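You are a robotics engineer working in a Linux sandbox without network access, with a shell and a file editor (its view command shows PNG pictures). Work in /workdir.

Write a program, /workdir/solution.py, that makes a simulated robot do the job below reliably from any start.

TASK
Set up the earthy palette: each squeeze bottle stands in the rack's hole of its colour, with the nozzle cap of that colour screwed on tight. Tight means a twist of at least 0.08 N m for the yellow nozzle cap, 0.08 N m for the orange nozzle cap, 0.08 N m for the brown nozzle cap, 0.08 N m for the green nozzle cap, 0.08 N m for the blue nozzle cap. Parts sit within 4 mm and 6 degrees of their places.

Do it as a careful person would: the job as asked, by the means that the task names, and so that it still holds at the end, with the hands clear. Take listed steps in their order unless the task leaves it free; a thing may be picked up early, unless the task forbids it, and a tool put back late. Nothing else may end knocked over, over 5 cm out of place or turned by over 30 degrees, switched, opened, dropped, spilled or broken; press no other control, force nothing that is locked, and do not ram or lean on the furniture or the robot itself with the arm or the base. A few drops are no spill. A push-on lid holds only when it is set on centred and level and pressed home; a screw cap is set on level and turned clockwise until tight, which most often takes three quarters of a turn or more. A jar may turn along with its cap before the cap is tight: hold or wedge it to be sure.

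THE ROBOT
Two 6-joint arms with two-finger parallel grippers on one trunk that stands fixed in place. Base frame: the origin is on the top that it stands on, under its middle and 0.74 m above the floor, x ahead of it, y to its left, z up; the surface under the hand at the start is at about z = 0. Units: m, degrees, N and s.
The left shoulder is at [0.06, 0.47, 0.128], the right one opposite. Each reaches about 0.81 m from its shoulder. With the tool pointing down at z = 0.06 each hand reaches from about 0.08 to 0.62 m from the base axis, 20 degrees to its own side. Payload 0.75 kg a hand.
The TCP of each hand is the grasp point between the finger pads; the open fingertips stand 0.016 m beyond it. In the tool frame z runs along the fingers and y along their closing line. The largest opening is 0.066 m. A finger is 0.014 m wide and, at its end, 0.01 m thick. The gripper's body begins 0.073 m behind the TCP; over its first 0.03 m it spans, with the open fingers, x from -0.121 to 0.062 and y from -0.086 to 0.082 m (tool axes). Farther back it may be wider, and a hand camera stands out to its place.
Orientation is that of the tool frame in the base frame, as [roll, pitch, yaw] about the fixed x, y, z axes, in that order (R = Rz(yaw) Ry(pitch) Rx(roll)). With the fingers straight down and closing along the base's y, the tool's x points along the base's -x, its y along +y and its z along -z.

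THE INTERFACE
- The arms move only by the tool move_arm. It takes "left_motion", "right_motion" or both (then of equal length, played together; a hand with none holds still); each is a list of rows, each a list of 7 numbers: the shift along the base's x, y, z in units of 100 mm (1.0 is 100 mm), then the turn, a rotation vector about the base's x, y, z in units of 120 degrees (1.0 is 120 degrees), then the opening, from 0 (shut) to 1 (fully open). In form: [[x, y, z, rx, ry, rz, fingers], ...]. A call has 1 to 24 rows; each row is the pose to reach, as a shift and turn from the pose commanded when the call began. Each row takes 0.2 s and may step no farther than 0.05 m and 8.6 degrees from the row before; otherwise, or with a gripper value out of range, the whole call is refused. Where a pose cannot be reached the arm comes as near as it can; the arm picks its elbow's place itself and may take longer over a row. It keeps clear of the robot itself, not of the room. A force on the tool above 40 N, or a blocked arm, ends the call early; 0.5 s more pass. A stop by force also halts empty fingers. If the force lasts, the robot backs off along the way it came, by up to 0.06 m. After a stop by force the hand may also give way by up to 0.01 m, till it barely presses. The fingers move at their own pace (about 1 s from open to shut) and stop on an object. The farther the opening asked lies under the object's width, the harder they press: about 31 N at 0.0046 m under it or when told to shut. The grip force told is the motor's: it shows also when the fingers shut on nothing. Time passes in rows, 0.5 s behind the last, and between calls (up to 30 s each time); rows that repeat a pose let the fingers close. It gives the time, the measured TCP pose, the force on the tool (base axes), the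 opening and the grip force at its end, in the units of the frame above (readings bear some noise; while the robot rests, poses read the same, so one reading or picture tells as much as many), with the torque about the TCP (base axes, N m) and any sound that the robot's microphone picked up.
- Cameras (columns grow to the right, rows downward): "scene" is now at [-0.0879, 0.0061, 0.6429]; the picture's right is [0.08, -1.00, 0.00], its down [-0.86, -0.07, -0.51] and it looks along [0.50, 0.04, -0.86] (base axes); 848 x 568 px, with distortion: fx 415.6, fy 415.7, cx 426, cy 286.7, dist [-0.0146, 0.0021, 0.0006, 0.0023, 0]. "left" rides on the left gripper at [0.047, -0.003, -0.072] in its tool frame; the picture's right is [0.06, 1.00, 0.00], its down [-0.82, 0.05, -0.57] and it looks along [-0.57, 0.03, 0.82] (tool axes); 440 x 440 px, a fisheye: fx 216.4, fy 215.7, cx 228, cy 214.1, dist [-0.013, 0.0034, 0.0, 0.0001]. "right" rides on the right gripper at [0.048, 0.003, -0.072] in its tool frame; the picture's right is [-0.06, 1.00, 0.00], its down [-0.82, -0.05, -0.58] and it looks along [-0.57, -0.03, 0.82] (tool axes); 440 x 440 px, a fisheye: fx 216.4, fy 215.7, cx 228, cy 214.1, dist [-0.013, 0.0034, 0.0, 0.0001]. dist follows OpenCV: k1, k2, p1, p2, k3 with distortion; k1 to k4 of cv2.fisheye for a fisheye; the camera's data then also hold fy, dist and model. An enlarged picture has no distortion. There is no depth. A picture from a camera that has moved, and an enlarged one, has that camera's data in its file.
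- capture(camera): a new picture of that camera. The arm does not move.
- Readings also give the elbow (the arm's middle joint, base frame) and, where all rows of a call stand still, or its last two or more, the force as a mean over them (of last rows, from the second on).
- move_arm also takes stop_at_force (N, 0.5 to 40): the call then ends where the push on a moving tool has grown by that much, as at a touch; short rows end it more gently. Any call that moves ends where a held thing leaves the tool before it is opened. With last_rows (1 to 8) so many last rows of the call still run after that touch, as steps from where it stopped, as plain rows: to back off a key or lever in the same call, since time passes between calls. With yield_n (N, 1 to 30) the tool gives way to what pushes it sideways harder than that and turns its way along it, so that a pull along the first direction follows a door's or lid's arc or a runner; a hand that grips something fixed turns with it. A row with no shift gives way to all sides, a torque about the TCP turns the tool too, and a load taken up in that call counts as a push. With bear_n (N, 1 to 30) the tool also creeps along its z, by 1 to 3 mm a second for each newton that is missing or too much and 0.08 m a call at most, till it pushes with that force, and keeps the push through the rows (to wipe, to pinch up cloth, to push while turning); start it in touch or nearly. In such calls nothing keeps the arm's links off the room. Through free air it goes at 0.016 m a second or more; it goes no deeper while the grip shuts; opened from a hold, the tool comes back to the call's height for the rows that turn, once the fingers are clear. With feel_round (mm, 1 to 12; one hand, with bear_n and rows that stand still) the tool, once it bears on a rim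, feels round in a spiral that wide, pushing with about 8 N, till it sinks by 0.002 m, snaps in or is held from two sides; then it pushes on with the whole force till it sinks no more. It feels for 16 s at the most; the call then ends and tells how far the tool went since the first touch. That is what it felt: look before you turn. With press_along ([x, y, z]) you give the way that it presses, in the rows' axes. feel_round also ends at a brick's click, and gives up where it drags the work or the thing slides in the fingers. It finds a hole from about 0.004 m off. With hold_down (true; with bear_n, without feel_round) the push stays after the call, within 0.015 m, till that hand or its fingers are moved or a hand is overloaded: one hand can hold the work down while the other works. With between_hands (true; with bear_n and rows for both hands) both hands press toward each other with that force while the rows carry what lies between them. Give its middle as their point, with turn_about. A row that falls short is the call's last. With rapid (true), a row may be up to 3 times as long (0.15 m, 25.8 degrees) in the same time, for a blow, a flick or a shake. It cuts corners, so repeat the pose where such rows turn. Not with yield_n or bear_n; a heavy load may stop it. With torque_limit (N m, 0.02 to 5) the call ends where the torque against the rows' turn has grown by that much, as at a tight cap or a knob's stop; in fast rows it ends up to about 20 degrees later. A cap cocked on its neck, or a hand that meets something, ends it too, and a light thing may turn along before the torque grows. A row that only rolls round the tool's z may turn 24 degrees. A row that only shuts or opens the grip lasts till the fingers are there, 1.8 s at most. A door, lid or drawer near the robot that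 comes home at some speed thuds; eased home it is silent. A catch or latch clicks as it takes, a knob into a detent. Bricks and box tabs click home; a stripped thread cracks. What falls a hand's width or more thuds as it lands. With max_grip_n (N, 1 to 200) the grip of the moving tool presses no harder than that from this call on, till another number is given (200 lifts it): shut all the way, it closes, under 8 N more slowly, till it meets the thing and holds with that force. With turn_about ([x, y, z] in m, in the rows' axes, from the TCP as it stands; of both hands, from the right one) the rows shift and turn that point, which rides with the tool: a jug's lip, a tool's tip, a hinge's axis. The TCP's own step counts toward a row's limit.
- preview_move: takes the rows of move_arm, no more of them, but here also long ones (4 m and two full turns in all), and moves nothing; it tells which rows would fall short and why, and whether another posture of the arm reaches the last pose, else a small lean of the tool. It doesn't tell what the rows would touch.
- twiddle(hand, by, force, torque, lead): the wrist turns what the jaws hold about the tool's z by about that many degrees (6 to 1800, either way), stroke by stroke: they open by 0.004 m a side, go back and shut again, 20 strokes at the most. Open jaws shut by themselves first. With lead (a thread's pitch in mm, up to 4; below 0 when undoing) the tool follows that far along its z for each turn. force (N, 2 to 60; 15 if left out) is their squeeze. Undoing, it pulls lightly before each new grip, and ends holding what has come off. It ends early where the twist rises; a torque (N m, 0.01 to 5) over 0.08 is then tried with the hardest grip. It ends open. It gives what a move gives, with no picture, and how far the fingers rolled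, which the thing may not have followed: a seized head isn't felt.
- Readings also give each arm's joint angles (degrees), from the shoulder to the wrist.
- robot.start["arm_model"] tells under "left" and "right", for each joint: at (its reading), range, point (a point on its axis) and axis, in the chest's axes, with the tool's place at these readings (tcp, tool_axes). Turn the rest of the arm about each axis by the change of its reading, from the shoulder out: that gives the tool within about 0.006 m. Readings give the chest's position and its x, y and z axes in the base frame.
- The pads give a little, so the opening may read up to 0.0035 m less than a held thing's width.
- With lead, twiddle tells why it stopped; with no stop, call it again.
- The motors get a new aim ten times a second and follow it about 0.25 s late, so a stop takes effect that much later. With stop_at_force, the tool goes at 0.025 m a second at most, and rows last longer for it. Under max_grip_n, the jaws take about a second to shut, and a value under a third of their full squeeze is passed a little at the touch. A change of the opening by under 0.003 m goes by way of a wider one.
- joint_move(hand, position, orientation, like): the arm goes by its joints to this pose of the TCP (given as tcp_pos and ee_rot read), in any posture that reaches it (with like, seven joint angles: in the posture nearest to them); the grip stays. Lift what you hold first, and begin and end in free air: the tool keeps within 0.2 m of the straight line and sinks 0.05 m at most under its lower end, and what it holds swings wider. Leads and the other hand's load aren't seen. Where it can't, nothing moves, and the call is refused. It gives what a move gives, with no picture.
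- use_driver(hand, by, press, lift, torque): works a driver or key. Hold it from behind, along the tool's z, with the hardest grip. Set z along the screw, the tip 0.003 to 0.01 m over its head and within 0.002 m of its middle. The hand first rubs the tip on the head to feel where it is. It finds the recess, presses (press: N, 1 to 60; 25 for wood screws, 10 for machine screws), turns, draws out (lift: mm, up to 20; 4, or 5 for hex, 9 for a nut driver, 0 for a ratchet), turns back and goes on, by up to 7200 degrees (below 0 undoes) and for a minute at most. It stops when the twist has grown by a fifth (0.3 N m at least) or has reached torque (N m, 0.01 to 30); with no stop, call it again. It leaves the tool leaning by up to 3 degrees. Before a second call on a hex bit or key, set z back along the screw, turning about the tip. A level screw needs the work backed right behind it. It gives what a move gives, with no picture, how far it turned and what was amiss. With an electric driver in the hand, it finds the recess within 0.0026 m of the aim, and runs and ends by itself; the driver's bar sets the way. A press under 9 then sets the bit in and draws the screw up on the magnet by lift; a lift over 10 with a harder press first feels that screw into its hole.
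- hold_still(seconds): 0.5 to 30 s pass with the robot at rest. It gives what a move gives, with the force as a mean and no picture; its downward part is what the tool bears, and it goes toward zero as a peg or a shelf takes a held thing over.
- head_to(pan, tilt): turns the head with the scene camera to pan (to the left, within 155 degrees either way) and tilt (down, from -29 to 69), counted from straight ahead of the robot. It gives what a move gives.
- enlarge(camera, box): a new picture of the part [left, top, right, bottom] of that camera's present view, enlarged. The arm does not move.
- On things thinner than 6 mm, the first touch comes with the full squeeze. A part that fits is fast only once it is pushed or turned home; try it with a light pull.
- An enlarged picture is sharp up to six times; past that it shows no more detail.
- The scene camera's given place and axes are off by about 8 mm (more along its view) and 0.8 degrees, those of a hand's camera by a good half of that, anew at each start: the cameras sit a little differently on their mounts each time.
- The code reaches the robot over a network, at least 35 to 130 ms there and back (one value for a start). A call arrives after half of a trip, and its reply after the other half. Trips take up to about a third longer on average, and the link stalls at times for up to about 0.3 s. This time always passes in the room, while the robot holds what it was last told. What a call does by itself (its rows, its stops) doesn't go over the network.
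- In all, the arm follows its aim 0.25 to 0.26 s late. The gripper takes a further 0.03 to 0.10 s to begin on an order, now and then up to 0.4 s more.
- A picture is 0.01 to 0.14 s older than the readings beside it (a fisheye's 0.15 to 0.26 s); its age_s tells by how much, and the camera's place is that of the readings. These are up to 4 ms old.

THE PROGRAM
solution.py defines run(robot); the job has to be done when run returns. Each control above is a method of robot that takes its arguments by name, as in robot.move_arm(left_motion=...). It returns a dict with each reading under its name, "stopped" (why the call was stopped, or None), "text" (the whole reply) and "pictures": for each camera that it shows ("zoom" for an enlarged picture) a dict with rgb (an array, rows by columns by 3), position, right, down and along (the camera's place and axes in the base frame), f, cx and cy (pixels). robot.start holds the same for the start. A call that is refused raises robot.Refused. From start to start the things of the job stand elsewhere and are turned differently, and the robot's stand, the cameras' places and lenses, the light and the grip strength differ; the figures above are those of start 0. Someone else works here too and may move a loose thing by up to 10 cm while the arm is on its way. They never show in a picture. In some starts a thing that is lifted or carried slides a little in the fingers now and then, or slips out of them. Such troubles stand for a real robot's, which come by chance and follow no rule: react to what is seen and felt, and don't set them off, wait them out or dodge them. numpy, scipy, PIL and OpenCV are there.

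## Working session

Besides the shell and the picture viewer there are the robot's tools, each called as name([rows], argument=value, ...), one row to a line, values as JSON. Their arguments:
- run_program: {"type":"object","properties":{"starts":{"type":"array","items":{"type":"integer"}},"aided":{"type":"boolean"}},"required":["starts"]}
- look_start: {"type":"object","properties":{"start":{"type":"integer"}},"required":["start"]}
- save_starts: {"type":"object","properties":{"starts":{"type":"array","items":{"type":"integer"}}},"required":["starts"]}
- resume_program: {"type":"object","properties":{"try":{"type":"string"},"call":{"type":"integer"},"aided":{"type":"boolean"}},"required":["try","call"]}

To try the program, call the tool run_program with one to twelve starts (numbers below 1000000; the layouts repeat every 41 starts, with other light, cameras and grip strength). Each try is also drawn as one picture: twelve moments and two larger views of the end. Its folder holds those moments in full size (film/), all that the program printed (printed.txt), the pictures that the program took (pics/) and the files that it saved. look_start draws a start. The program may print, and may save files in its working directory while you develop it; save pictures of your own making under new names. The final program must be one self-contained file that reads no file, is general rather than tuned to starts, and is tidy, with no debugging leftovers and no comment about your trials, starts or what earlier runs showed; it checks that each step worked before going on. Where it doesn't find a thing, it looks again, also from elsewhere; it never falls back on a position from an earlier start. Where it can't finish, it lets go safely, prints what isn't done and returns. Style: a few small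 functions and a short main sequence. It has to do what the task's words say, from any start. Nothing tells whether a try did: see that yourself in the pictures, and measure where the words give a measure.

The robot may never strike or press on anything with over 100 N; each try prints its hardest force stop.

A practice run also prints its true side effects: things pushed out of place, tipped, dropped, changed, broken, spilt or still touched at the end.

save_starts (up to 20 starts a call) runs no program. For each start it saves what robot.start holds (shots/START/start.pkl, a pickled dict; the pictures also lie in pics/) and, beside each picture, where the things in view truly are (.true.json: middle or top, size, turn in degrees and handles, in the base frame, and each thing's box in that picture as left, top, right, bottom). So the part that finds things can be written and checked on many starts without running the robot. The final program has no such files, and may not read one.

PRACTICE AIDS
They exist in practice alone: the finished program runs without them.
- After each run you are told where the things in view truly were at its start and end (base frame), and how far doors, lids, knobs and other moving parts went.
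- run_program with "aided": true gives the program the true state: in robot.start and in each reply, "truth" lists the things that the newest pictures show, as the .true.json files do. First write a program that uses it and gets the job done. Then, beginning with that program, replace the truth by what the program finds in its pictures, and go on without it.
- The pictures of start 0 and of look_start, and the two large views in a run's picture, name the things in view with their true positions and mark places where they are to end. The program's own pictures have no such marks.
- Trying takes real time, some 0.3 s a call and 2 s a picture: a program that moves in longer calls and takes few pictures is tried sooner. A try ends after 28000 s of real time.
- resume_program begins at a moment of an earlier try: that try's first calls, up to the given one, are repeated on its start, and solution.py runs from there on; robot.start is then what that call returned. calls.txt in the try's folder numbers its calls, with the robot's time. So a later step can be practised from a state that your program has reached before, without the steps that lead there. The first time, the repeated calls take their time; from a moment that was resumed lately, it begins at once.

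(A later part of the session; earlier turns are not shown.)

```bash
sed -n 1250,1700p /workdir/solution.py
```

```text
def descend(arm, tool, height, tolerance):
    """Come straight down to some height over a tool pose, correcting on the way."""
    arm.settle(above(tool, HOVER - 0.01), 0.003)
    arm.settle(above(tool, height + 0.018), 0.003)
    arm.settle(above(tool, height), tolerance)


def rise(arm):
    arm.line(above(arm.tool, HOVER), learning=0.0)


def clamp(arm, thing):
    """Shut the fingers, and check that the thing is between them."""
    arm.grip(0)
    if abs(arm.width - 2 * thing.shape.radius + 0.001) > 0.003:
        raise Setback(f"the fingers did not close on the {thing.colour} {thing.shape.name}")


def admitted(cell, arm, thing, tool):
    """The grasp, or one like it that the robot admits: rolled round the thing, slid along it, shallower or tighter."""
    pose = cell.loose[thing]
    roll, slide, back = grid((0, -6, 6, -12, 12, -18, 18), np.array([0, -0.11, 0.11]) * thing.shape.length, (0, 0.003))
    tools = pose @ shift(z=slide) @ turn(Z, roll) @ inv(pose) @ tool @ shift(z=-back)
    for opening in (arm.opening, 2 * thing.shape.radius + 0.006):
        if opening != arm.opening:
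            arm.grip(opening)
        for tool, joints in zip(tools, joints_for(arm.side, above(tools, -0.002))):
            if np.isfinite(joints).all() and gap_at(cell, arm, tool, cell.thing_balls(thing)) > -0.006 and arm.admits(joints):
                return tool
    raise Setback(f"there is no room to grip the {thing.colour} {thing.shape.name}")


def look_closely(cell, arm, thing, tool):
    """Go to above a tool pose and find the exact pose of a loose thing, which has to be about where it was."""
    view, expected = hover_over(cell, arm, tool), cell.loose[thing]
    pose = locate(cell, view, thing, middle_of(thing.shape, expected), 0.025)
    if pose is None and not still_there(view, thing, expected):
        cell.forget(thing)
        search(cell, arm, thing)
        raise Setback(f"the {thing.colour} {thing.shape.name} is no longer there")
    cell.loose[thing] = pose = expected if pose is None else pose
    change = step_between(expected, pose)
    if norm(change[:3]) > 0.015 or norm(change[3:]) > 15:
        raise Setback(f"the {thing.colour} {thing.shape.name} lies otherwise than expected")
    return pose


def pick(cell, move):
    """Grip a loose thing and lift it."""
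    arm, thing, expected = move.arm, move.thing, cell.loose[move.thing]
    arm.opening = move.grasp.opening
    cell.tries[thing] += 1
    pose = look_closely(cell, arm, thing, move.grasp.tool)
    tool = admitted(cell, arm, thing, pose @ inv(expected) @ move.grasp.tool)
    descend(arm, tool, 0, 0.0015)
    clamp(arm, thing)
    cell.forget(thing)
    arm.held, arm.hold, cell.tries[thing] = thing, inv(tool) @ pose, 0
    rise(arm)
    check_hold(arm, arm.look())


def slipped(arm):
    return arm.held is not None and arm.width < 2 * arm.held.shape.radius - 0.005


def check_hold(arm, view):
    """Measure how the held thing sits between the fingers, where it may have slid or swung; False if that is not seen."""
    thing, tool = arm.held, arm.tool
    if slipped(arm):
        raise Setback(f"the {thing.colour} {thing.shape.name} has slipped")
    slide, swing = grid((0, -0.006, 0.006, 0.013, 0.02), (0, -6, 6, -12, 12, -20, 20, -30, 30))
    swings = tool @ shift(z=PINCH + slide) @ turn(Y, swing) @ shift(z=-PINCH) @ arm.hold
    slides = shift(z=np.array([0, -0.004, 0.004, -0.008])) @ tool @ arm.hold
    guesses = [*slides, match_colour(view, thing, swings, 0.012)[0][2]]
    fits = [fit_thing(view, thing, pose, (0.004, 0.001, 0.004, 1, 5, 1), tool) for pose in guesses]
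    fit = fits[np.argmax([fit.share + bonus for fit, bonus in zip(fits, (0.07, 0.03, 0.03, 0, 0.02))])]
    if fit.share > 0.3:
        arm.hold = inv(tool) @ fit.pose
    view.in_front = np.vstack([view.in_front, moved_balls(tool @ arm.hold, thing_balls(thing.shape))])
    return fit.share > 0.3


def aligned(cell, arm, target, planned):
    """The tool pose nearest to a planned one that brings the held thing to a target."""
    axis = np.cross((planned @ arm.hold)[:3, 2], target[:3, 2])
    tool = nudge(np.r_[0, 0, 0, unit(axis) * np.degrees(np.arcsin(norm(axis)))]) @ planned
    tool = shift(*(place(target) - place(tool @ arm.hold))) @ tool
    if gap_at(cell, arm, shift(z=0.005) @ tool) < -0.006:
        raise Setback(f"the {arm.held.colour} {arm.held.shape.name} cannot be put down as it is held")
    return tool


def let_go(arm, opening):
    arm.grip(opening)
    arm.held = None
    rise(arm)


def set_down(cell, move):
    """Put the held thing down on a free spot."""
    arm, thing, tool = move.arm, move.thing, move.release.tool
    cell.stops[thing].append(move.target)
    check_hold(arm, hover_over(cell, arm, tool))
    if thing.shape is BOTTLE:
        tool = aligned(cell, arm, move.target, tool)
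    middle, lean = middle_of(thing.shape, tool @ arm.hold), tilt_of(tool @ arm.hold)
    spot = middle_of(thing.shape, move.target) * [1, 1, 0] + UP * cell.floor_at(place(move.target))
    tool = shift(*(middle_of(thing.shape, resting(thing.shape, spot, 0, lean)) - middle)) @ tool
    descend(arm, tool, 0.008, 0.002)
    arm.line(shift(z=-0.001) @ tool, 0.15, 0.0)
    cell.loose[thing], cell.tries[thing] = move.target, 0
    let_go(arm, move.release.opening)


def sink(arm, tool, target):
    """Lower a part from just over its place, each step only if the one before met no resistance; True if it went in."""
    overlap = arm.held.shape.overlap
    for depth in (min(overlap / 2, 0.01), overlap, overlap + 0.001):
        arm.line(shift(z=overlap - depth) @ tool, 0.2, 0.0)
        trailing = place(arm.tool)[2] - place(tool)[2] - (overlap - depth)
        if trailing > 0.0015 + overlap / 6 + depth / 20:
            check_hold(arm, arm.look())
            return place(arm.tool @ arm.hold)[2] - place(target)[2] < 0.4 * overlap
    return True


def check_rack(cell, view, thing, target):
    """Check that a thing's place in the rack is still where it was planned for."""
    track_rack(cell, view)
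    if norm(place(cell.goal(thing)) - place(target)) > 0.012:
        raise Setback("the rack has been moved")


def neck_of(cell, view, thing):
    """Where a cap sits when it is slipped over its bottle's neck, as a picture shows that."""
    bottle = Thing(thing.colour, BOTTLE)
    view.block(cell.thing_balls(bottle))
    fit = fit_thing(view, bottle, cell.goal(bottle), (0.0015, 0.0015, 0.0003, 1.5, 1.5, 1))
    if fit.share < 0.35 and not still_there(view, bottle, cell.goal(bottle)):
        cell.forget(bottle)
        raise Setback(f"the {thing.colour} bottle is not seen in its hole")
    return shift(*place(fit.pose @ shift(z=BOTTLE.length - CAP.overlap)))


def fit_in(cell, move):
    """Put the held bottle into its hole, or slip the held cap over its bottle's neck."""
    arm, thing, shape = move.arm, move.thing, move.thing.shape
    for attempt in range(4):
        view = hover_over(cell, arm, move.release.tool @ shift(-0.012))
        if not check_hold(arm, view):
            raise Setback(f"the {thing.colour} {shape.name} does not sit well in the fingers")
        check_rack(cell, view, thing, move.target)
        target = cell.goal(thing) if shape is BOTTLE else neck_of(cell, view, thing)
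        arm.settle(shift(z=HOVER - 0.01) @ aligned(cell, arm, target, move.release.tool), 0.003)
        for x, y in [(0, 0), *circle(0.002 if shape is BOTTLE else 0.001, count=3)[:, :2] * (-1) ** attempt]:
            tool = shift(x, y) @ aligned(cell, arm, target, move.release.tool)
            arm.settle(shift(z=shape.overlap + 0.005) @ tool, 0.001)
            if sink(arm, tool, target):
                cell.placed.add(thing)
                return let_go(arm, move.release.opening)
            arm.line(shift(z=shape.overlap + 0.018) @ tool, learning=0.0)
    raise Setback(f"the {thing.colour} {shape.name} did not go into its place")


# ---------------------------------------------------------------- making things easier

WALL_OPENING, LONGEST_DRAW, RAKE = 0.046, 0.04, 0.05


def plan_draw(cell):
    """For a rack that teeters on the board's edge: an arm, its grasp of a wall between two holes and the rack's new pose."""
    centre, inner = place(inv(cell.board) @ cell.rack)[:2], BOARD[:2] / 2 - LONGEST_DRAW
    way = cell.board[:2, :2] @ (np.clip(centre, -inner, inner) - centre)
    if cell.rack_drawn or cell.placed or norm(way) < LONGEST_DRAW / 2:
        return None
    goal, options = shift(*unit(way) * min(norm(way), LONGEST_DRAW)) @ levelled(cell.rack), []
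    for arm in cell.arms:
        for x, yaw in zip(*grid((HOLES_X[1:] + HOLES_X[:-1]) / 2, (-90, 90))):
            grasp = hand_pose(np.array([x, HOLE_Y, -0.006]), yaw)
            joints = joints_for(arm.side, above(np.array([cell.rack, goal] * 2) @ grasp, (0, 0, HOVER, HOVER)))
            if allowed(joints).all() and not cell.near_mishaps(joints).any():
                if clearance(cell, arm, joints, hand_balls(WALL_OPENING)[:FINGERS.start]).min() > 0:
                    options.append((strain(joints).max() + 20 * cell.overhang(cell.rack @ grasp), arm, grasp, goal))
    return min(options, key=lambda option: option[0])[1:] if options else None


def draw_rack(cell, arm, grasp, goal):
    """Draw the rack a little way on to the board, so that it does not tip over when it is filled."""
    arm.opening = WALL_OPENING
    track_rack(cell, hover_over(cell, arm, cell.rack @ grasp))
    descend(arm, cell.rack @ grasp, 0, 0.0015)
    arm.grip(0)
    if not 0.018 < arm.width < 0.038:
        raise Setback("the fingers did not close on the rack")
    if tipped(cell.rack):
        cell.holes, cell.loose = None, {}  # a level rack makes for a better calibration
    cell.rack_drawn = True
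    arm.line(goal @ grasp, 0.1, 0.0)
    cell.rack = goal
    let_go(arm, WALL_OPENING)


def rakings(cell, thing, way):
    """Every pose, with its cost and its arm, from which the shut fingertips can move a thing along a way."""
    own = moved_balls(cell.loose[thing], thing_balls(thing.shape))
    others = np.vstack([cell.thing_balls(thing), TRUNK_BALLS + (0, 0, 0, 0.012)])
    touched = np.vstack([others, own - (0, 0, 0, 0.004)])
    part, back, height, yaw, tilt = grid((0, len(own) // 3, -1), (0, 0.4, 0.8, 1.4), (0, 0.5, 0.85, 1),
                                         range(0, 360, 30), range(-45, 46, 15))
    tips = own[part, :3] + np.outer(height * own[part, 3], UP) - np.outer(back * own[part, 3] + 0.003, unit(way))
    tools = hand_pose(tips, yaw, tilt) @ shift(z=PINCH - FINGERTIP)
    for arm in cell.arms:
        joints = joints_for(arm.side, np.array([tools, above(tools, HOVER), shift(*way / 2) @ tools, shift(*way) @ tools]))
        usable = np.flatnonzero(allowed(joints).all(0))
        for postures, things in zip(joints, (touched, touched, others, others)):
            if len(usable):
                usable = usable[clearance(cell, arm, postures[usable], hand_balls(0), things) > 0.001]
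        costs = 8 * height - back + (tilt / 45) ** 2 + strain(joints[0]) + 3 * cell.near_mishaps(joints[0])
        yield from ((costs[which], arm, tools[which]) for which in usable)


def plan_rake(cell, things):
    """One of the things that is hard to grip, an arm, a pose with its shut fingertips behind it and a way into the open."""
    for thing in things:
        if len(cell.stops[thing]) < 12 and rate_grasps(cell, thing, cell.loose[thing]).cost.min() > 8:
            ways, middle = circle(RAKE, count=12)[:, :3], middle_of(thing.shape, cell.loose[thing])
            ways = ways[np.argsort(-room_at(cell, thing, middle + ways / 2) - ways @ unit(place(cell.board) - middle) / 10)]
            options = [(rank + cost, arm, tool, way) for rank, way in enumerate(ways[:6])
                       for cost, arm, tool in rakings(cell, thing, way)]
            if options:
                return thing, *min(options, key=lambda option: option[0])[1:]
    return None


def rake(cell, thing, arm, tool, way):
    """Roll or push a thing away from what it lies against."""
    arm.opening, expected, cell.tries[thing] = WIDEST, cell.loose[thing], 0
    pose = look_closely(cell, arm, thing, tool)
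    tool = shift(*(place(pose) - place(expected))) @ tool
    arm.grip(0)
    descend(arm, tool, 0.006, 0.0015)
    cell.stops[thing].append(cell.loose.pop(thing))
    for offset in (0 * way, way - 0.001 * UP):
        arm.line(shift(*offset) @ tool, 0.1, 0.0)
    rise(arm)


# ---------------------------------------------------------------- screwing on

CAP_OPENING, TIGHT = 0.042, 0.14  # the twist that is aimed at leaves a margin for the wrist's own friction


def plan_strokes(cell, cap):
    """The arm that can best turn a cap, its tool pose at the start of a stroke and the length of a stroke."""
    options, twists = [], np.arange(-160, 161, 10)
    for arm in cell.arms:
        joints = np.tile(joints_for(arm.side, hand_pose(place(cell.goal(cap)) + CAP.pinch * UP, 0)), (len(twists), 1))
        joints[:, 5] = twists
        if allowed(joints[0]):
            free = clearance(cell, arm, joints, hand_balls(CAP_OPENING), cell.thing_balls(cap)) > 0.003
            for run in np.split(np.arange(len(twists)), np.flatnonzero(np.diff(free)) + 1):
                if free[run[0]] and len(run) > 3:
                    room, tool = np.ptp(twists[run]), tool_at(arm.side, joints[run[0]])
                    cost = strain(joints[len(twists) // 2]) + 3 * cell.near_mishaps(joints[run]).max()
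                    options.append((room - 30 * cost, arm, tool, room))
    if not options:
        raise Setback(f"no hand has room to turn the {cap.colour} cap")
    return max(options, key=lambda option: option[0])[1:]


def stroke(arm, turned, room, force):
    """Turn a cap clockwise while bearing on it; gives how far it has turned in all, and whether it is tight."""
    start, twists = arm.joints, [0, 0, 0]
    try:
        arm.press(force)
        while room > 0 and np.mean(twists[-3:]) < TIGHT:
            angle = min(room, max(FULL_THREAD - 20 - turned, 20))
            arm.spin(angle)
            turned, room = turned + angle, room - angle
            twists.append(arm.twist)
    except Setback:
        arm.follow(np.r_[start[:5], arm.joints[5]], 0.2, 0.0)  # the arm may have backed off with the bottle
        raise
    arm.press(0)
    return turned, np.mean(twists[-3:]) >= TIGHT


def tighten(cell, cap):
    """Screw a cap down; bearing on it keeps the bottle from turning along until the twist is well over what is asked."""
    (arm, tool, room), target = plan_strokes(cell, cap), cell.goal(cap)
    arm.opening = CAP_OPENING
    view = hover_over(cell, arm, tool)
    check_rack(cell, view, cap, target)
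    seen = fit_in_place(cell, view, cap)
    tool = shift(*(place(seen.pose if seen.share > 0.35 else cell.goal(cap)) - place(target))[:2]) @ tool
    descend(arm, tool, 0, 0.001)
    cell.forget(cap)
    clamp(arm, cap)
    cell.placed.add(cap)
    turned = 0
    while turned < 2.5 * FULL_THREAD:
        turned, tight = stroke(arm, turned, room, np.interp(turned / FULL_THREAD, (0.5, 0.85, 1.3, 2), (15, 20, 24, 27)))
        if tight:
            cell.tight.add(cap)
            return let_go(arm, CAP_OPENING)
        arm.grip(CAP_OPENING)
        arm.spin(-room)
        arm.settle(shift(z=-THREAD * min(turned / FULL_THREAD, 1)) @ tool, 0.001)
        clamp(arm, cap)
    raise Setback(f"the {cap.colour} cap did not get tight")


# ---------------------------------------------------------------- the job

def recover(cell):
    """After a setback: put down what hangs by its thin end, open a hand that holds nothing, and park both arms."""
    for arm in cell.arms:
        if slipped(arm):
            arm.grip(0)
            if arm.width > 0.003:
                arm.hold = arm.hold @ shift(z=arm.held.shape.pinch - arm.held.shape.length + 0.007)
                put_away(cell, arm)
            arm.held = None
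        if np.abs(arm.joints - parked(arm.side)).max() > 6:
            cell.mishaps = np.vstack([cell.mishaps, arm.joints])
            if not arm.held and arm.opening == 0 and arm.width > 0.003:
                arm.grip(min(arm.width + 0.015, WIDEST))
            if place(arm.tool)[2] < 0.2:
                rise(arm)
            park(cell, arm)
    for arm in cell.arms:
        arm.anchor()


def take_stock(cell):
    """Park the arms and bring what is known of the things up to date."""
    if cell.holes is None:
        calibrate(cell)
    for arm in cell.arms:
        park(cell, arm)
    survey(cell)
    if cell.missing() and not cell.held() and cell.sweeps < 3:
        cell.sweeps += 1
        sweep(cell)


def choose_move(cell):
    """Bottles go before caps, but for caps that the bottles would hem in; holes beyond the board's edge are filled last."""
    bottles, caps = ([thing for thing in cell.loose if thing.shape is shape] for shape in (BOTTLE, CAP))
    return (next_move(cell, [cap for cap in caps if bottles and hemmed_in(cell, cap)])
            or next_move(cell, [bottle for bottle in bottles if cell.overhang(cell.goal(bottle)) < 0.03])
            or next_move(cell, bottles)
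            or next_move(cell, [cap for cap in caps if Thing(cap.colour, BOTTLE) in cell.placed]))


def unload(cell, arm):
    """Free a hand that a setback has left holding a thing."""
    cell.tries[arm.held] += 1
    if cell.tries[arm.held] < 5 and (move := plan_release(cell, arm)):
        set_down(cell, move)
    else:
        put_away(cell, arm)


def next_step(cell):
    """Do the next thing that the job needs; False if there is nothing more that can be done."""
    if laden := [arm for arm in cell.arms if arm.held]:
        unload(cell, laden[0])
    elif slack := [thing for thing in THINGS if thing.shape is CAP and thing in cell.placed - cell.tight]:
        tighten(cell, slack[0])
    elif draw := plan_draw(cell):
        draw_rack(cell, *draw)
    elif stuck := plan_rake(cell, [thing for thing in cell.loose if cell.tries[thing] > 1]):
        rake(cell, *stuck)
    elif move := choose_move(cell):
        pick(cell, move)
        (fit_in if move.final else set_down)(cell, move)
    elif stuck := plan_rake(cell, cell.loose):
        rake(cell, *stuck)
    else:
        return False
    return True


def put_away(cell, arm):
    """Lower what a hand is left holding until it touches what lies below, and let go."""
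    if arm.held:
        tools = shift(z=-np.arange(0, 0.5, 0.002)) @ arm.tool
        load = moved_balls(tools @ arm.hold, thing_balls(arm.held.shape))
        gaps = np.minimum(load[..., 2] - cell.floor_at(load[..., :3]), box_gap(slab(cell.rack, RACK), load[..., :3]))
        with suppress(Setback):
            arm.line(tools[(gaps < load[..., 3]).any(1).argmax()], 0.15, 0.0)
        with suppress(Setback):
            let_go(arm, min(arm.width + 0.015, WIDEST))


def run(robot):
    cell, patience, upset = Cell(robot), 30, False
    for _ in range(100):
        try:
            if upset:
                recover(cell)
            upset = False
            take_stock(cell)
            if not cell.undone() or patience <= 0:
                break
            if not next_step(cell):
                patience, cell.sweeps = patience - 10, 0
        except Exception as setback:  # whatever went wrong, the hands are cleared and the scene is looked at anew
            print("Setback:", setback)
            patience, upset = patience - 1, True
    for arm in cell.arms:
        put_away(cell, arm)
    undone = ", ".join(f"{thing.colour} {thing.shape.name}" for thing in cell.undone())
    print("Not done: " + undone if undone else "Done.")
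```

```bash
cd /workdir && awk '{ if (length($0)>126) print NR": "length($0) }' solution.py; python -m pyflakes solution.py 2>&1 | head; python -c "import ast,sys; ast.parse(open('/workdir/solution.py').read()); print('ok')"; grep -n -i "truth\|harness\|open(\|start [0-9]\|run 0" solution.py; mkdir -p dev_058 && cp dev/p[0-9].py solution.py dev_058/
```

```text
python3.13: No module named pyflakes
ok
```

run_program(starts=[667,689,653,654,677,670,668,673,685,691,660,681], aided=false)

```text
start 667: the program ran to its end; ended at 904 s after 521 calls; force stops 0; side effects: none; picture: runs/058_start667/film.png
truly, at the start (base frame, m): paint bottle rack middle [0.352, -0.052, 0.031], turned -90.0 degrees; yellow squeeze bottle middle [0.368, 0.272, 0.065], turned 180.0 degrees; orange squeeze bottle middle [0.213, -0.133, 0.065], turned 167.0 degrees; brown squeeze bottle middle [0.445, 0.104, 0.065], turned 112.0 degrees; green squeeze bottle middle [0.319, 0.343, 0.051], turned 157.0 degrees; blue squeeze bottle middle [0.212, 0.177, 0.065], turned 167.0 degrees; yellow nozzle cap middle [0.571, -0.351, 0.011], turned 32.0 degrees; orange nozzle cap middle [0.49, -0.072, 0.037], turned 0.0 degrees; brown nozzle cap middle [0.301, -0.38, 0.037], turned 94.0 degrees; green nozzle cap middle [0.251, -0.439, 0.023], turned 54.0 degrees; blue nozzle cap middle [0.264, -0.228, 0.037], turned -91.0 degrees; folded yellow t-shirt middle [0.209, 0.739, 0.031], turned -89.0 degrees; orange tray middle [0.454, 0.797, 0.015], turned -90.0 degrees; folded yellow t-shirt middle [0.201, 0.742, 0.01], turned -91.0 degrees; bottle work board middle [0.359, -0.052, 0.007], turned -90.0 degrees
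truly, at the end (base frame, m): paint bottle rack middle [0.352, -0.052, 0.031], turned -90.0 degrees; yellow squeeze bottle middle [0.358, 0.076, 0.073], turned 138.0 degrees; orange squeeze bottle middle [0.358, 0.013, 0.073], turned 85.0 degrees; brown squeeze bottle middle [0.36, -0.053, 0.073], turned 75.0 degrees; green squeeze bottle middle [0.36, -0.115, 0.073], turned 151.0 degrees; blue squeeze bottle middle [0.36, -0.181, 0.073], turned 16.0 degrees; yellow nozzle cap middle [0.358, 0.076, 0.133], turned -170.0 degrees; orange nozzle cap middle [0.358, 0.013, 0.133], turned -27.0 degrees; brown nozzle cap middle [0.36, -0.053, 0.133], turned -44.0 degrees; green nozzle cap middle [0.36, -0.115, 0.133], turned -13.0 degrees; blue nozzle cap middle [0.36, -0.181, 0.133], turned -175.0 degrees; folded yellow t-shirt middle [0.209, 0.739, 0.031], turned -89.0 degrees; folded yellow t-shirt middle [0.201, 0.742, 0.01], turned -91.0 degrees
Done.

start 689: the program ran to its end; ended at 923 s after 517 calls; force stops 0; side effects: none; picture: runs/058_start689/film.png
truly, at the start (base frame, m): paint bottle rack middle [0.381, -0.018, 0.031], turned -88.0 degrees; yellow squeeze bottle middle [0.137, 0.206, 0.02], turned 90.0 degrees; orange squeeze bottle middle [0.263, 0.302, 0.065], turned -88.0 degrees; brown squeeze bottle middle [0.505, 0.438, 0.051], turned -121.0 degrees; green squeeze bottle middle [0.34, 0.278, 0.065], turned 173.0 degrees; blue squeeze bottle middle [0.139, -0.024, 0.02], turned -88.0 degrees; yellow nozzle cap middle [0.473, 0.032, 0.037], turned 136.0 degrees; orange nozzle cap middle [0.226, -0.232, 0.037], turned -56.0 degrees; brown nozzle cap middle [0.363, -0.269, 0.037], turned -18.0 degrees; green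 nozzle cap middle [0.249, 0.099, 0.037], turned 120.0 degrees; blue nozzle cap middle [0.292, -0.059, 0.037], turned 52.0 degrees; bottle work board middle [0.359, 0.048, 0.007], turned -90.0 degrees; palette leaflet middle [0.634, 0.059, 0.133], turned -91.0 degrees
truly, at the end (base frame, m): paint bottle rack middle [0.38, -0.019, 0.031], turned -88.0 degrees; yellow squeeze bottle middle [0.383, 0.108, 0.073], turned 122.0 degrees; orange squeeze bottle middle [0.384, 0.045, 0.073], turned -101.0 degrees; brown squeeze bottle middle [0.387, -0.02, 0.073], turned 95.0 degrees; green squeeze bottle middle [0.39, -0.083, 0.073], turned -142.0 degrees; blue squeeze bottle middle [0.393, -0.147, 0.073], turned 173.0 degrees; yellow nozzle cap middle [0.383, 0.108, 0.133], turned 136.0 degrees; orange nozzle cap middle [0.384, 0.045, 0.133], turned -1.0 degrees; brown nozzle cap middle [0.387, -0.02, 0.133], turned -83.0 degrees; green nozzle cap middle [0.39, -0.083, 0.133], turned 80.0 degrees; blue nozzle cap middle [0.393, -0.147, 0.133], turned -102.0 degrees
Done.

start 653: the program ran to its end; ended at 1090 s after 584 calls; force stops 1, the hardest at 45 N; side effects: none; picture: runs/058_start653/film.png
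truly, at the start (base frame, m): paint bottle rack middle [0.106, 0.151, 0.031], turned -8.0 degrees; yellow squeeze bottle middle [0.34, 0.011, 0.065], turned 131.0 degrees; orange squeeze bottle middle [0.033, 0.298, 0.02], turned -92.0 degrees; brown squeeze bottle middle [0.217, 0.313, 0.065], turned 88.0 degrees; green squeeze bottle middle [0.462, 0.396, 0.02], turned -31.0 degrees; blue squeeze bottle middle [0.363, 0.261, 0.065], turned -158.0 degrees; yellow nozzle cap middle [0.175, -0.213, 0.037], turned 127.0 degrees; orange nozzle cap middle [0.385, -0.254, 0.037], turned -150.0 degrees; brown nozzle cap middle [0.376, -0.159, 0.037], turned -24.0 degrees; green nozzle cap middle [0.197, -0.472, 0.011], turned -42.0 degrees; blue nozzle cap middle [0.273, -0.312, 0.037], turned -26.0 degrees; bottle work board middle [0.259, -0.052, 0.007], turned -90.0 degrees; palette leaflet middle [0.532, -0.052, 0.133], turned -90.0 degrees
truly, at the end (base frame, m): paint bottle rack middle [0.14, 0.148, 0.031], turned -10.0 degrees; yellow squeeze bottle middle [0.015, 0.177, 0.073], turned 130.0 degrees; orange squeeze bottle middle [0.079, 0.167, 0.073], turned -7.0 degrees; brown squeeze bottle middle [0.142, 0.154, 0.073], turned 37.0 degrees; green squeeze bottle middle [0.204, 0.143, 0.073], turned -141.0 degrees; blue squeeze bottle middle [0.266, 0.132, 0.073], turned 164.0 degrees; yellow nozzle cap middle [0.015, 0.177, 0.133], turned 73.0 degrees; orange nozzle cap middle [0.079, 0.167, 0.133], turned -168.0 degrees; brown nozzle cap middle [0.142, 0.154, 0.133], turned 33.0 degrees; green nozzle cap middle [0.204, 0.143, 0.133], turned -83.0 degrees; blue nozzle cap middle [0.266, 0.132, 0.133], turned 54.0 degrees; palette leaflet middle [0.532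, -0.052, 0.133], turned -90.0 degrees
Setback: the right arm was stopped: stopped in row 3 (right hand): the force on the tool passed its limit at 45 N (the readings are from after the stop); the commanded pose is now the measured one
Setback: the right arm was stopped: out of reach
Setback: the right arm was stopped: out of reach
Done.

start 654: the program ran to its end; ended at 972 s after 591 calls; force stops 0; side effects: none; picture: runs/058_start654/film.png
truly, at the start (base frame, m): paint bottle rack middle [0.352, 0.048, 0.031], turned -90.0 degrees; yellow squeeze bottle middle [0.429, 0.345, 0.065], turned 61.0 degrees; orange squeeze bottle middle [0.15, 0.306, 0.02], turned -87.0 degrees; brown squeeze bottle middle [0.459, 0.022, 0.065], turned 163.0 degrees; green squeeze bottle middle [0.206, 0.234, 0.065], turned 89.0 degrees; blue squeeze bottle middle [0.462, 0.257, 0.065], turned 34.0 degrees; yellow nozzle cap middle [0.272, -0.265, 0.037], turned -109.0 degrees; orange nozzle cap middle [0.545, -0.232, 0.023], turned 159.0 degrees; brown nozzle cap middle [0.205, -0.036, 0.037], turned 132.0 degrees; green nozzle cap middle [0.495, 0.079, 0.037], turned -167.0 degrees; blue nozzle cap middle [0.367, -0.36, 0.023], turned 78.0 degrees; bottle work board middle [0.359, 0.048, 0.007], turned -90.0 degrees; palette leaflet middle [0.637, 0.051, 0.133], turned -90.0 degrees
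truly, at the end (base frame, m): paint bottle rack middle [0.352, 0.048, 0.031], turned -90.0 degrees; yellow squeeze bottle middle [0.358, 0.177, 0.073], turned -35.0 degrees; orange squeeze bottle middle [0.359, 0.112, 0.073], turned -81.0 degrees; brown squeeze bottle middle [0.359, 0.049, 0.073], turned 102.0 degrees; green squeeze bottle middle [0.358, -0.015, 0.073], turned 94.0 degrees; blue squeeze bottle middle [0.358, -0.081, 0.073], turned 70.0 degrees; yellow nozzle cap middle [0.358, 0.177, 0.133], turned -160.0 degrees; orange nozzle cap middle [0.359, 0.112, 0.133], turned -106.0 degrees; brown nozzle cap middle [0.359, 0.049, 0.133], turned 135.0 degrees; green nozzle cap middle [0.358, -0.015, 0.133], turned 7.0 degrees; blue nozzle cap middle [0.358, -0.081, 0.133], turned 31.0 degrees
Done.

start 677: the program ran to its end; ended at 919 s after 507 calls; force stops 0; side effects: none; picture: runs/058_start677/film.png
truly, at the start (base frame, m): paint bottle rack middle [0.354, 0.006, 0.031], turned 93.0 degrees; yellow squeeze bottle middle [0.383, 0.247, 0.065], turned 119.0 degrees; orange squeeze bottle middle [0.331, 0.327, 0.065], turned -70.0 degrees; brown squeeze bottle middle [0.211, 0.161, 0.065], turned 113.0 degrees; green squeeze bottle middle [0.128, 0.215, 0.051], turned -22.0 degrees; blue squeeze bottle middle [0.067, 0.145, 0.02], turned 89.0 degrees; yellow nozzle cap middle [0.242, 0.064, 0.037], turned 144.0 degrees; orange nozzle cap middle [0.121, -0.218, 0.023], turned 103.0 degrees; brown nozzle cap middle [0.173, -0.303, 0.037], turned 175.0 degrees; green nozzle cap middle [0.419, -0.304, 0.037], turned -178.0 degrees; blue nozzle cap middle [0.223, -0.367, 0.037], turned 105.0 degrees; bottle work board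 middle [0.309, -0.002, 0.007], turned -90.0 degrees; palette leaflet middle [0.588, -0.023, 0.133], turned -90.0 degrees
truly, at the end (base frame, m): paint bottle rack middle [0.354, 0.005, 0.031], turned 93.0 degrees; yellow squeeze bottle middle [0.353, -0.123, 0.073], turned -4.0 degrees; orange squeeze bottle middle [0.349, -0.06, 0.073], turned -88.0 degrees; brown squeeze bottle middle [0.348, 0.005, 0.073], turned 132.0 degrees; green squeeze bottle middle [0.343, 0.069, 0.073], turned -19.0 degrees; blue squeeze bottle middle [0.341, 0.133, 0.073], turned 164.0 degrees; yellow nozzle cap middle [0.353, -0.123, 0.133], turned 118.0 degrees; orange nozzle cap middle [0.349, -0.06, 0.133], turned 109.0 degrees; brown nozzle cap middle [0.348, 0.005, 0.133], turned -102.0 degrees; green nozzle cap middle [0.343, 0.069, 0.133], turned -150.0 degrees; blue nozzle cap middle [0.341, 0.133, 0.133], turned 103.0 degrees
Done.

start 670: the program ran to its end; ended at 1123 s after 625 calls; force stops 1, the hardest at 40 N; side effects: none; picture: runs/058_start670/film.png
truly, at the start (base frame, m): paint bottle rack middle [0.34, 0.142, 0.031], turned -75.0 degrees; yellow squeeze bottle middle [0.398, 0.485, 0.02], turned 179.0 degrees; orange squeeze bottle middle [0.315, 0.364, 0.065], turned -173.0 degrees; brown squeeze bottle middle [0.465, 0.192, 0.065], turned -67.0 degrees; green squeeze bottle middle [0.172, 0.196, 0.051], turned -172.0 degrees; blue squeeze bottle middle [0.27, 0.496, 0.02], turned 1.0 degrees; yellow nozzle cap middle [0.425, -0.067, 0.037], turned 92.0 degrees; orange nozzle cap middle [0.218, -0.06, 0.037], turned -68.0 degrees; brown nozzle cap middle [0.348, -0.382, 0.011], turned 74.0 degrees; green nozzle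 cap middle [0.412, -0.372, 0.011], turned -164.0 degrees; blue nozzle cap middle [0.311, -0.371, 0.014], turned -1.0 degrees; bottle work board middle [0.359, 0.048, 0.007], turned -90.0 degrees; palette leaflet middle [0.627, 0.048, 0.133], turned -90.0 degrees
truly, at the end (base frame, m): paint bottle rack middle [0.34, 0.142, 0.031], turned -75.0 degrees; yellow squeeze bottle middle [0.315, 0.268, 0.073], turned -97.0 degrees; orange squeeze bottle middle [0.33, 0.207, 0.073], turned 155.0 degrees; brown squeeze bottle middle [0.348, 0.145, 0.073], turned -107.0 degrees; green squeeze bottle middle [0.363, 0.082, 0.073], turned -174.0 degrees; blue squeeze bottle middle [0.38, 0.021, 0.073], turned -17.0 degrees; yellow nozzle cap middle [0.315, 0.268, 0.133], turned 57.0 degrees; orange nozzle cap middle [0.33, 0.207, 0.133], turned -142.0 degrees; brown nozzle cap middle [0.348, 0.145, 0.133], turned 54.0 degrees; green nozzle cap middle [0.363, 0.082, 0.133], turned -125.0 degrees; blue nozzle cap middle [0.38, 0.021, 0.133], turned -179.0 degrees
Setback: the fingers did not close on the orange cap
Setback: the blue cap lies otherwise than expected
Setback: the left arm was stopped: stopped in row 3 (left hand): the force on the tool passed its limit at 40 N (the readings are from after the stop); the commanded pose is now the measured one
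Done.

start 668: the program ran to its end; ended at 924 s after 518 calls; force stops 0; side effects: none; picture: runs/058_start668/film.png
truly, at the start (base frame, m): paint bottle rack middle [0.331, -0.01, 0.031], turned -89.0 degrees; yellow squeeze bottle middle [0.371, 0.354, 0.065], turned -113.0 degrees; orange squeeze bottle middle [0.212, 0.107, 0.065], turned 5.0 degrees; brown squeeze bottle middle [0.46, 0.047, 0.065], turned -113.0 degrees; green squeeze bottle middle [0.365, 0.445, 0.02], turned -1.0 degrees; blue squeeze bottle middle [0.234, 0.263, 0.065], turned 66.0 degrees; yellow nozzle cap middle [0.238, -0.125, 0.037], turned 12.0 degrees; orange nozzle cap middle [0.313, -0.342, 0.037], turned -176.0 degrees; brown nozzle cap middle [0.378, -0.346, 0.037], turned 7.0 degrees; green nozzle cap middle [0.408, -0.178, 0.037], turned -49.0 degrees; blue nozzle cap middle [0.191, -0.056, 0.037], turned -4.0 degrees; bottle work board middle [0.338, -0.009, 0.007], turned -89.0 degrees; palette leaflet middle [0.634, -0.152, 0.133], turned -91.0 degrees
truly, at the end (base frame, m): paint bottle rack middle [0.33, -0.009, 0.031], turned -89.0 degrees; yellow squeeze bottle middle [0.334, 0.12, 0.073], turned -161.0 degrees; orange squeeze bottle middle [0.337, 0.056, 0.073], turned 6.0 degrees; brown squeeze bottle middle [0.337, -0.01, 0.073], turned -103.0 degrees; green squeeze bottle middle [0.339, -0.074, 0.073], turned -155.0 degrees; blue squeeze bottle middle [0.338, -0.138, 0.073], turned 100.0 degrees; yellow nozzle cap middle [0.334, 0.12, 0.133], turned -138.0 degrees; orange nozzle cap middle [0.337, 0.056, 0.133], turned 155.0 degrees; brown nozzle cap middle [0.337, -0.01, 0.133], turned -32.0 degrees; green nozzle cap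 middle [0.339, -0.074, 0.133], turned -152.0 degrees; blue nozzle cap middle [0.338, -0.138, 0.133], turned -40.0 degrees; palette leaflet middle [0.634, -0.152, 0.133], turned -91.0 degrees; folded yellow t-shirt middle [0.209, 0.739, 0.031], turned -89.0 degrees; folded yellow t-shirt middle [0.201, 0.742, 0.01], turned -91.0 degrees
Done.

start 673: the program ran to its end; ended at 1139 s after 605 calls; force stops 0; side effects: none; picture: runs/058_start673/film.png
truly, at the start (base frame, m): paint bottle rack middle [0.302, -0.002, 0.031], turned -90.0 degrees; yellow squeeze bottle middle [0.178, 0.297, 0.065], turned 43.0 degrees; orange squeeze bottle middle [0.114, 0.16, 0.051], turned 42.0 degrees; brown squeeze bottle middle [0.434, 0.392, 0.051], turned 166.0 degrees; green squeeze bottle middle [0.198, 0.443, 0.02], turned -22.0 degrees; blue squeeze bottle middle [0.414, -0.019, 0.065], turned -99.0 degrees; yellow nozzle cap middle [0.188, -0.185, 0.037], turned 74.0 degrees; orange nozzle cap middle [0.375, -0.091, 0.037], turned 114.0 degrees; brown nozzle cap middle [0.105, -0.063, 0.011], turned 102.0 degrees; green nozzle cap middle [0.515, -0.353, 0.011], turned -69.0 degrees; blue nozzle cap middle [0.414, -0.336, 0.037], turned 102.0 degrees; bottle work board middle [0.309, -0.002, 0.007], turned -90.0 degrees; palette leaflet middle [0.582, 0.006, 0.133], turned -90.0 degrees
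truly, at the end (base frame, m): paint bottle rack middle [0.302, -0.001, 0.031], turned -90.0 degrees; yellow squeeze bottle middle [0.308, 0.128, 0.073], turned 25.0 degrees; orange squeeze bottle middle [0.308, 0.064, 0.073], turned 53.0 degrees; brown squeeze bottle middle [0.308, 0.0, 0.073], turned 131.0 degrees; green squeeze bottle middle [0.308, -0.065, 0.073], turned -93.0 degrees; blue squeeze bottle middle [0.308, -0.128, 0.073], turned -116.0 degrees; yellow nozzle cap middle [0.308, 0.128, 0.133], turned -136.0 degrees; orange nozzle cap middle [0.308, 0.064, 0.133], turned 59.0 degrees; brown nozzle cap middle [0.308, 0.0, 0.133], turned -68.0 degrees; green nozzle cap middle [0.308, -0.065, 0.133], turned 132.0 degrees; blue nozzle cap middle [0.308, -0.128, 0.133], turned 97.0 degrees
Setback: the brown cap is no longer there
Done.

start 685: the program ran to its end; ended at 985 s after 575 calls; force stops 0; side effects: none; picture: runs/058_start685/film.png
truly, at the start (base frame, m): paint bottle rack middle [0.335, 0.01, 0.031], turned 83.0 degrees; yellow squeeze bottle middle [0.346, 0.358, 0.065], turned -88.0 degrees; orange squeeze bottle middle [0.478, 0.172, 0.065], turned -78.0 degrees; brown squeeze bottle middle [0.197, 0.167, 0.065], turned -73.0 degrees; green squeeze bottle middle [0.572, 0.448, 0.02], turned 92.0 degrees; blue squeeze bottle middle [0.327, 0.46, 0.051], turned -143.0 degrees; yellow nozzle cap middle [0.431, -0.129, 0.037], turned 55.0 degrees; orange nozzle cap middle [0.216, -0.131, 0.037], turned -112.0 degrees; brown nozzle cap middle [0.365, -0.314, 0.037], turned 88.0 degrees; green nozzle cap middle [0.467, -0.329, 0.037], turned -89.0 degrees; blue nozzle cap middle [0.494, -0.156, 0.037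], turned 80.0 degrees; bottle work board middle [0.352, 0.02, 0.007], turned -89.0 degrees; palette leaflet middle [0.635, 0.022, 0.133], turned -89.0 degrees
truly, at the end (base frame, m): paint bottle rack middle [0.335, 0.009, 0.031], turned 83.0 degrees; yellow squeeze bottle middle [0.314, -0.118, 0.073], turned -105.0 degrees; orange squeeze bottle middle [0.321, -0.054, 0.073], turned -74.0 degrees; brown squeeze bottle middle [0.327, 0.011, 0.073], turned -63.0 degrees; green squeeze bottle middle [0.335, 0.074, 0.073], turned -8.0 degrees; blue squeeze bottle middle [0.345, 0.138, 0.073], turned 131.0 degrees; yellow nozzle cap middle [0.314, -0.118, 0.133], turned 53.0 degrees; orange nozzle cap middle [0.321, -0.054, 0.133], turned 131.0 degrees; brown nozzle cap middle [0.327, 0.011, 0.133], turned 120.0 degrees; green nozzle cap middle [0.335, 0.074, 0.133], turned 177.0 degrees; blue nozzle cap middle [0.345, 0.138, 0.133], turned 138.0 degrees
Setback: the fingers did not close on the brown cap
Done.

start 691: the program ran to its end; ended at 918 s after 527 calls; force stops 0; side effects: none; picture: runs/058_start691/film.png
truly, at the start (base frame, m): paint bottle rack middle [0.342, 0.012, 0.031], turned -86.0 degrees; yellow squeeze bottle middle [0.489, 0.355, 0.065], turned 81.0 degrees; orange squeeze bottle middle [0.22, 0.087, 0.065], turned -63.0 degrees; brown squeeze bottle middle [0.344, 0.402, 0.065], turned 84.0 degrees; green squeeze bottle middle [0.461, 0.205, 0.065], turned 69.0 degrees; blue squeeze bottle middle [0.19, 0.241, 0.065], turned 42.0 degrees; yellow nozzle cap middle [0.193, -0.217, 0.037], turned -2.0 degrees; orange nozzle cap middle [0.218, -0.172, 0.037], turned 122.0 degrees; brown nozzle cap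 middle [0.247, -0.265, 0.037], turned -81.0 degrees; green nozzle cap middle [0.459, 0.079, 0.037], turned -55.0 degrees; blue nozzle cap middle [0.332, -0.26, 0.037], turned 34.0 degrees; bottle work board middle [0.329, 0.036, 0.007], turned -94.0 degrees; palette leaflet middle [0.627, 0.048, 0.133], turned -90.0 degrees
truly, at the end (base frame, m): paint bottle rack middle [0.341, 0.013, 0.031], turned -86.0 degrees; yellow squeeze bottle middle [0.338, 0.142, 0.073], turned -14.0 degrees; orange squeeze bottle middle [0.342, 0.079, 0.073], turned -53.0 degrees; brown squeeze bottle middle [0.347, 0.015, 0.073], turned -8.0 degrees; green squeeze bottle middle [0.352, -0.049, 0.073], turned 42.0 degrees; blue squeeze bottle middle [0.357, -0.114, 0.073], turned 68.0 degrees; yellow nozzle cap middle [0.338, 0.142, 0.133], turned -38.0 degrees; orange nozzle cap middle [0.342, 0.079, 0.133], turned 132.0 degrees; brown nozzle cap middle [0.347, 0.015, 0.133], turned -65.0 degrees; green nozzle cap middle [0.352, -0.049, 0.133], turned 147.0 degrees; blue nozzle cap middle [0.357, -0.114, 0.133], turned 12.0 degrees
Done.

start 660: the program ran to its end; ended at 935 s after 520 calls; force stops 0; side effects: none; picture: runs/058_start660/film.png
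truly, at the start (base frame, m): paint bottle rack middle [0.278, -0.04, 0.031], turned 104.0 degrees; yellow squeeze bottle middle [0.14, 0.117, 0.065], turned -61.0 degrees; orange squeeze bottle middle [0.385, 0.208, 0.065], turned 68.0 degrees; brown squeeze bottle middle [0.501, 0.366, 0.02], turned 92.0 degrees; green squeeze bottle middle [0.256, 0.416, 0.051], turned -102.0 degrees; blue squeeze bottle middle [0.164, 0.376, 0.051], turned -21.0 degrees; yellow nozzle cap middle [0.299, -0.441, 0.011], turned 25.0 degrees; orange nozzle cap middle [0.201, -0.354, 0.037], turned -2.0 degrees; brown nozzle cap middle [0.433, -0.337, 0.037], turned -33.0 degrees; green nozzle cap middle [0.317, -0.325, 0.037], turned -60.0 degrees; blue nozzle cap middle [0.195, -0.297, 0.037], turned 175.0 degrees; bottle work board middle [0.287, -0.014, 0.007], turned -89.0 degrees; palette leaflet middle [0.573, -0.032, 0.133], turned -90.0 degrees
truly, at the end (base frame, m): paint bottle rack middle [0.278, -0.039, 0.031], turned 104.0 degrees; yellow squeeze bottle middle [0.301, -0.164, 0.073], turned -68.0 degrees; orange squeeze bottle middle [0.286, -0.103, 0.073], turned 62.0 degrees; brown squeeze bottle middle [0.27, -0.041, 0.073], turned 106.0 degrees; green squeeze bottle middle [0.255, 0.022, 0.073], turned -172.0 degrees; blue squeeze bottle middle [0.24, 0.083, 0.073], turned -55.0 degrees; yellow nozzle cap middle [0.301, -0.164, 0.133], turned -62.0 degrees; orange nozzle cap middle [0.286, -0.103, 0.133], turned -20.0 degrees; brown nozzle cap middle [0.27, -0.041, 0.133], turned -7.0 degrees; green nozzle cap middle [0.255, 0.022, 0.133], turned -92.0 degrees; blue nozzle cap middle [0.24, 0.083, 0.133], turned 59.0 degrees
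Done.

start 681: the program ran to its end; ended at 921 s after 518 calls; force stops 0; side effects: none; picture: runs/058_start681/film.png
truly, at the start (base frame, m): paint bottle rack middle [0.334, 0.065, 0.031], turned 104.0 degrees; yellow squeeze bottle middle [0.411, 0.321, 0.065], turned 87.0 degrees; orange squeeze bottle middle [0.149, 0.005, 0.065], turned -32.0 degrees; brown squeeze bottle middle [0.175, 0.134, 0.065], turned -83.0 degrees; green squeeze bottle middle [0.331, 0.287, 0.065], turned -162.0 degrees; blue squeeze bottle middle [0.139, 0.266, 0.065], turned -127.0 degrees; yellow nozzle cap middle [0.225, -0.315, 0.037], turned 12.0 degrees; orange nozzle cap middle [0.403, -0.298, 0.037], turned -54.0 degrees; brown nozzle cap middle [0.166, -0.136, 0.037], turned -112.0 degrees; green nozzle cap middle [0.36, -0.161, 0.037], turned 9.0 degrees; blue nozzle cap middle [0.167, -0.251, 0.037], turned 135.0 degrees; palette leaflet middle [0.531, 0.01, 0.133], turned -90.0 degrees; bottle work board middle [0.259, 0.048, 0.007], turned -90.0 degrees
truly, at the end (base frame, m): paint bottle rack middle [0.333, 0.065, 0.031], turned 104.0 degrees; yellow squeeze bottle middle [0.357, -0.062, 0.073], turned -5.0 degrees; orange squeeze bottle middle [0.341, 0.001, 0.073], turned -137.0 degrees; brown squeeze bottle middle [0.327, 0.063, 0.073], turned -99.0 degrees; green squeeze bottle middle [0.31, 0.126, 0.073], turned 66.0 degrees; blue squeeze bottle middle [0.295, 0.187, 0.073], turned -151.0 degrees; yellow nozzle cap middle [0.357, -0.062, 0.133], turned -100.0 degrees; orange nozzle cap middle [0.341, 0.001, 0.133], turned -116.0 degrees; brown nozzle cap middle [0.327, 0.063, 0.133], turned -123.0 degrees; green nozzle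 cap middle [0.31, 0.126, 0.133], turned -44.0 degrees; blue nozzle cap middle [0.295, 0.187, 0.133], turned 69.0 degrees
Done.
```

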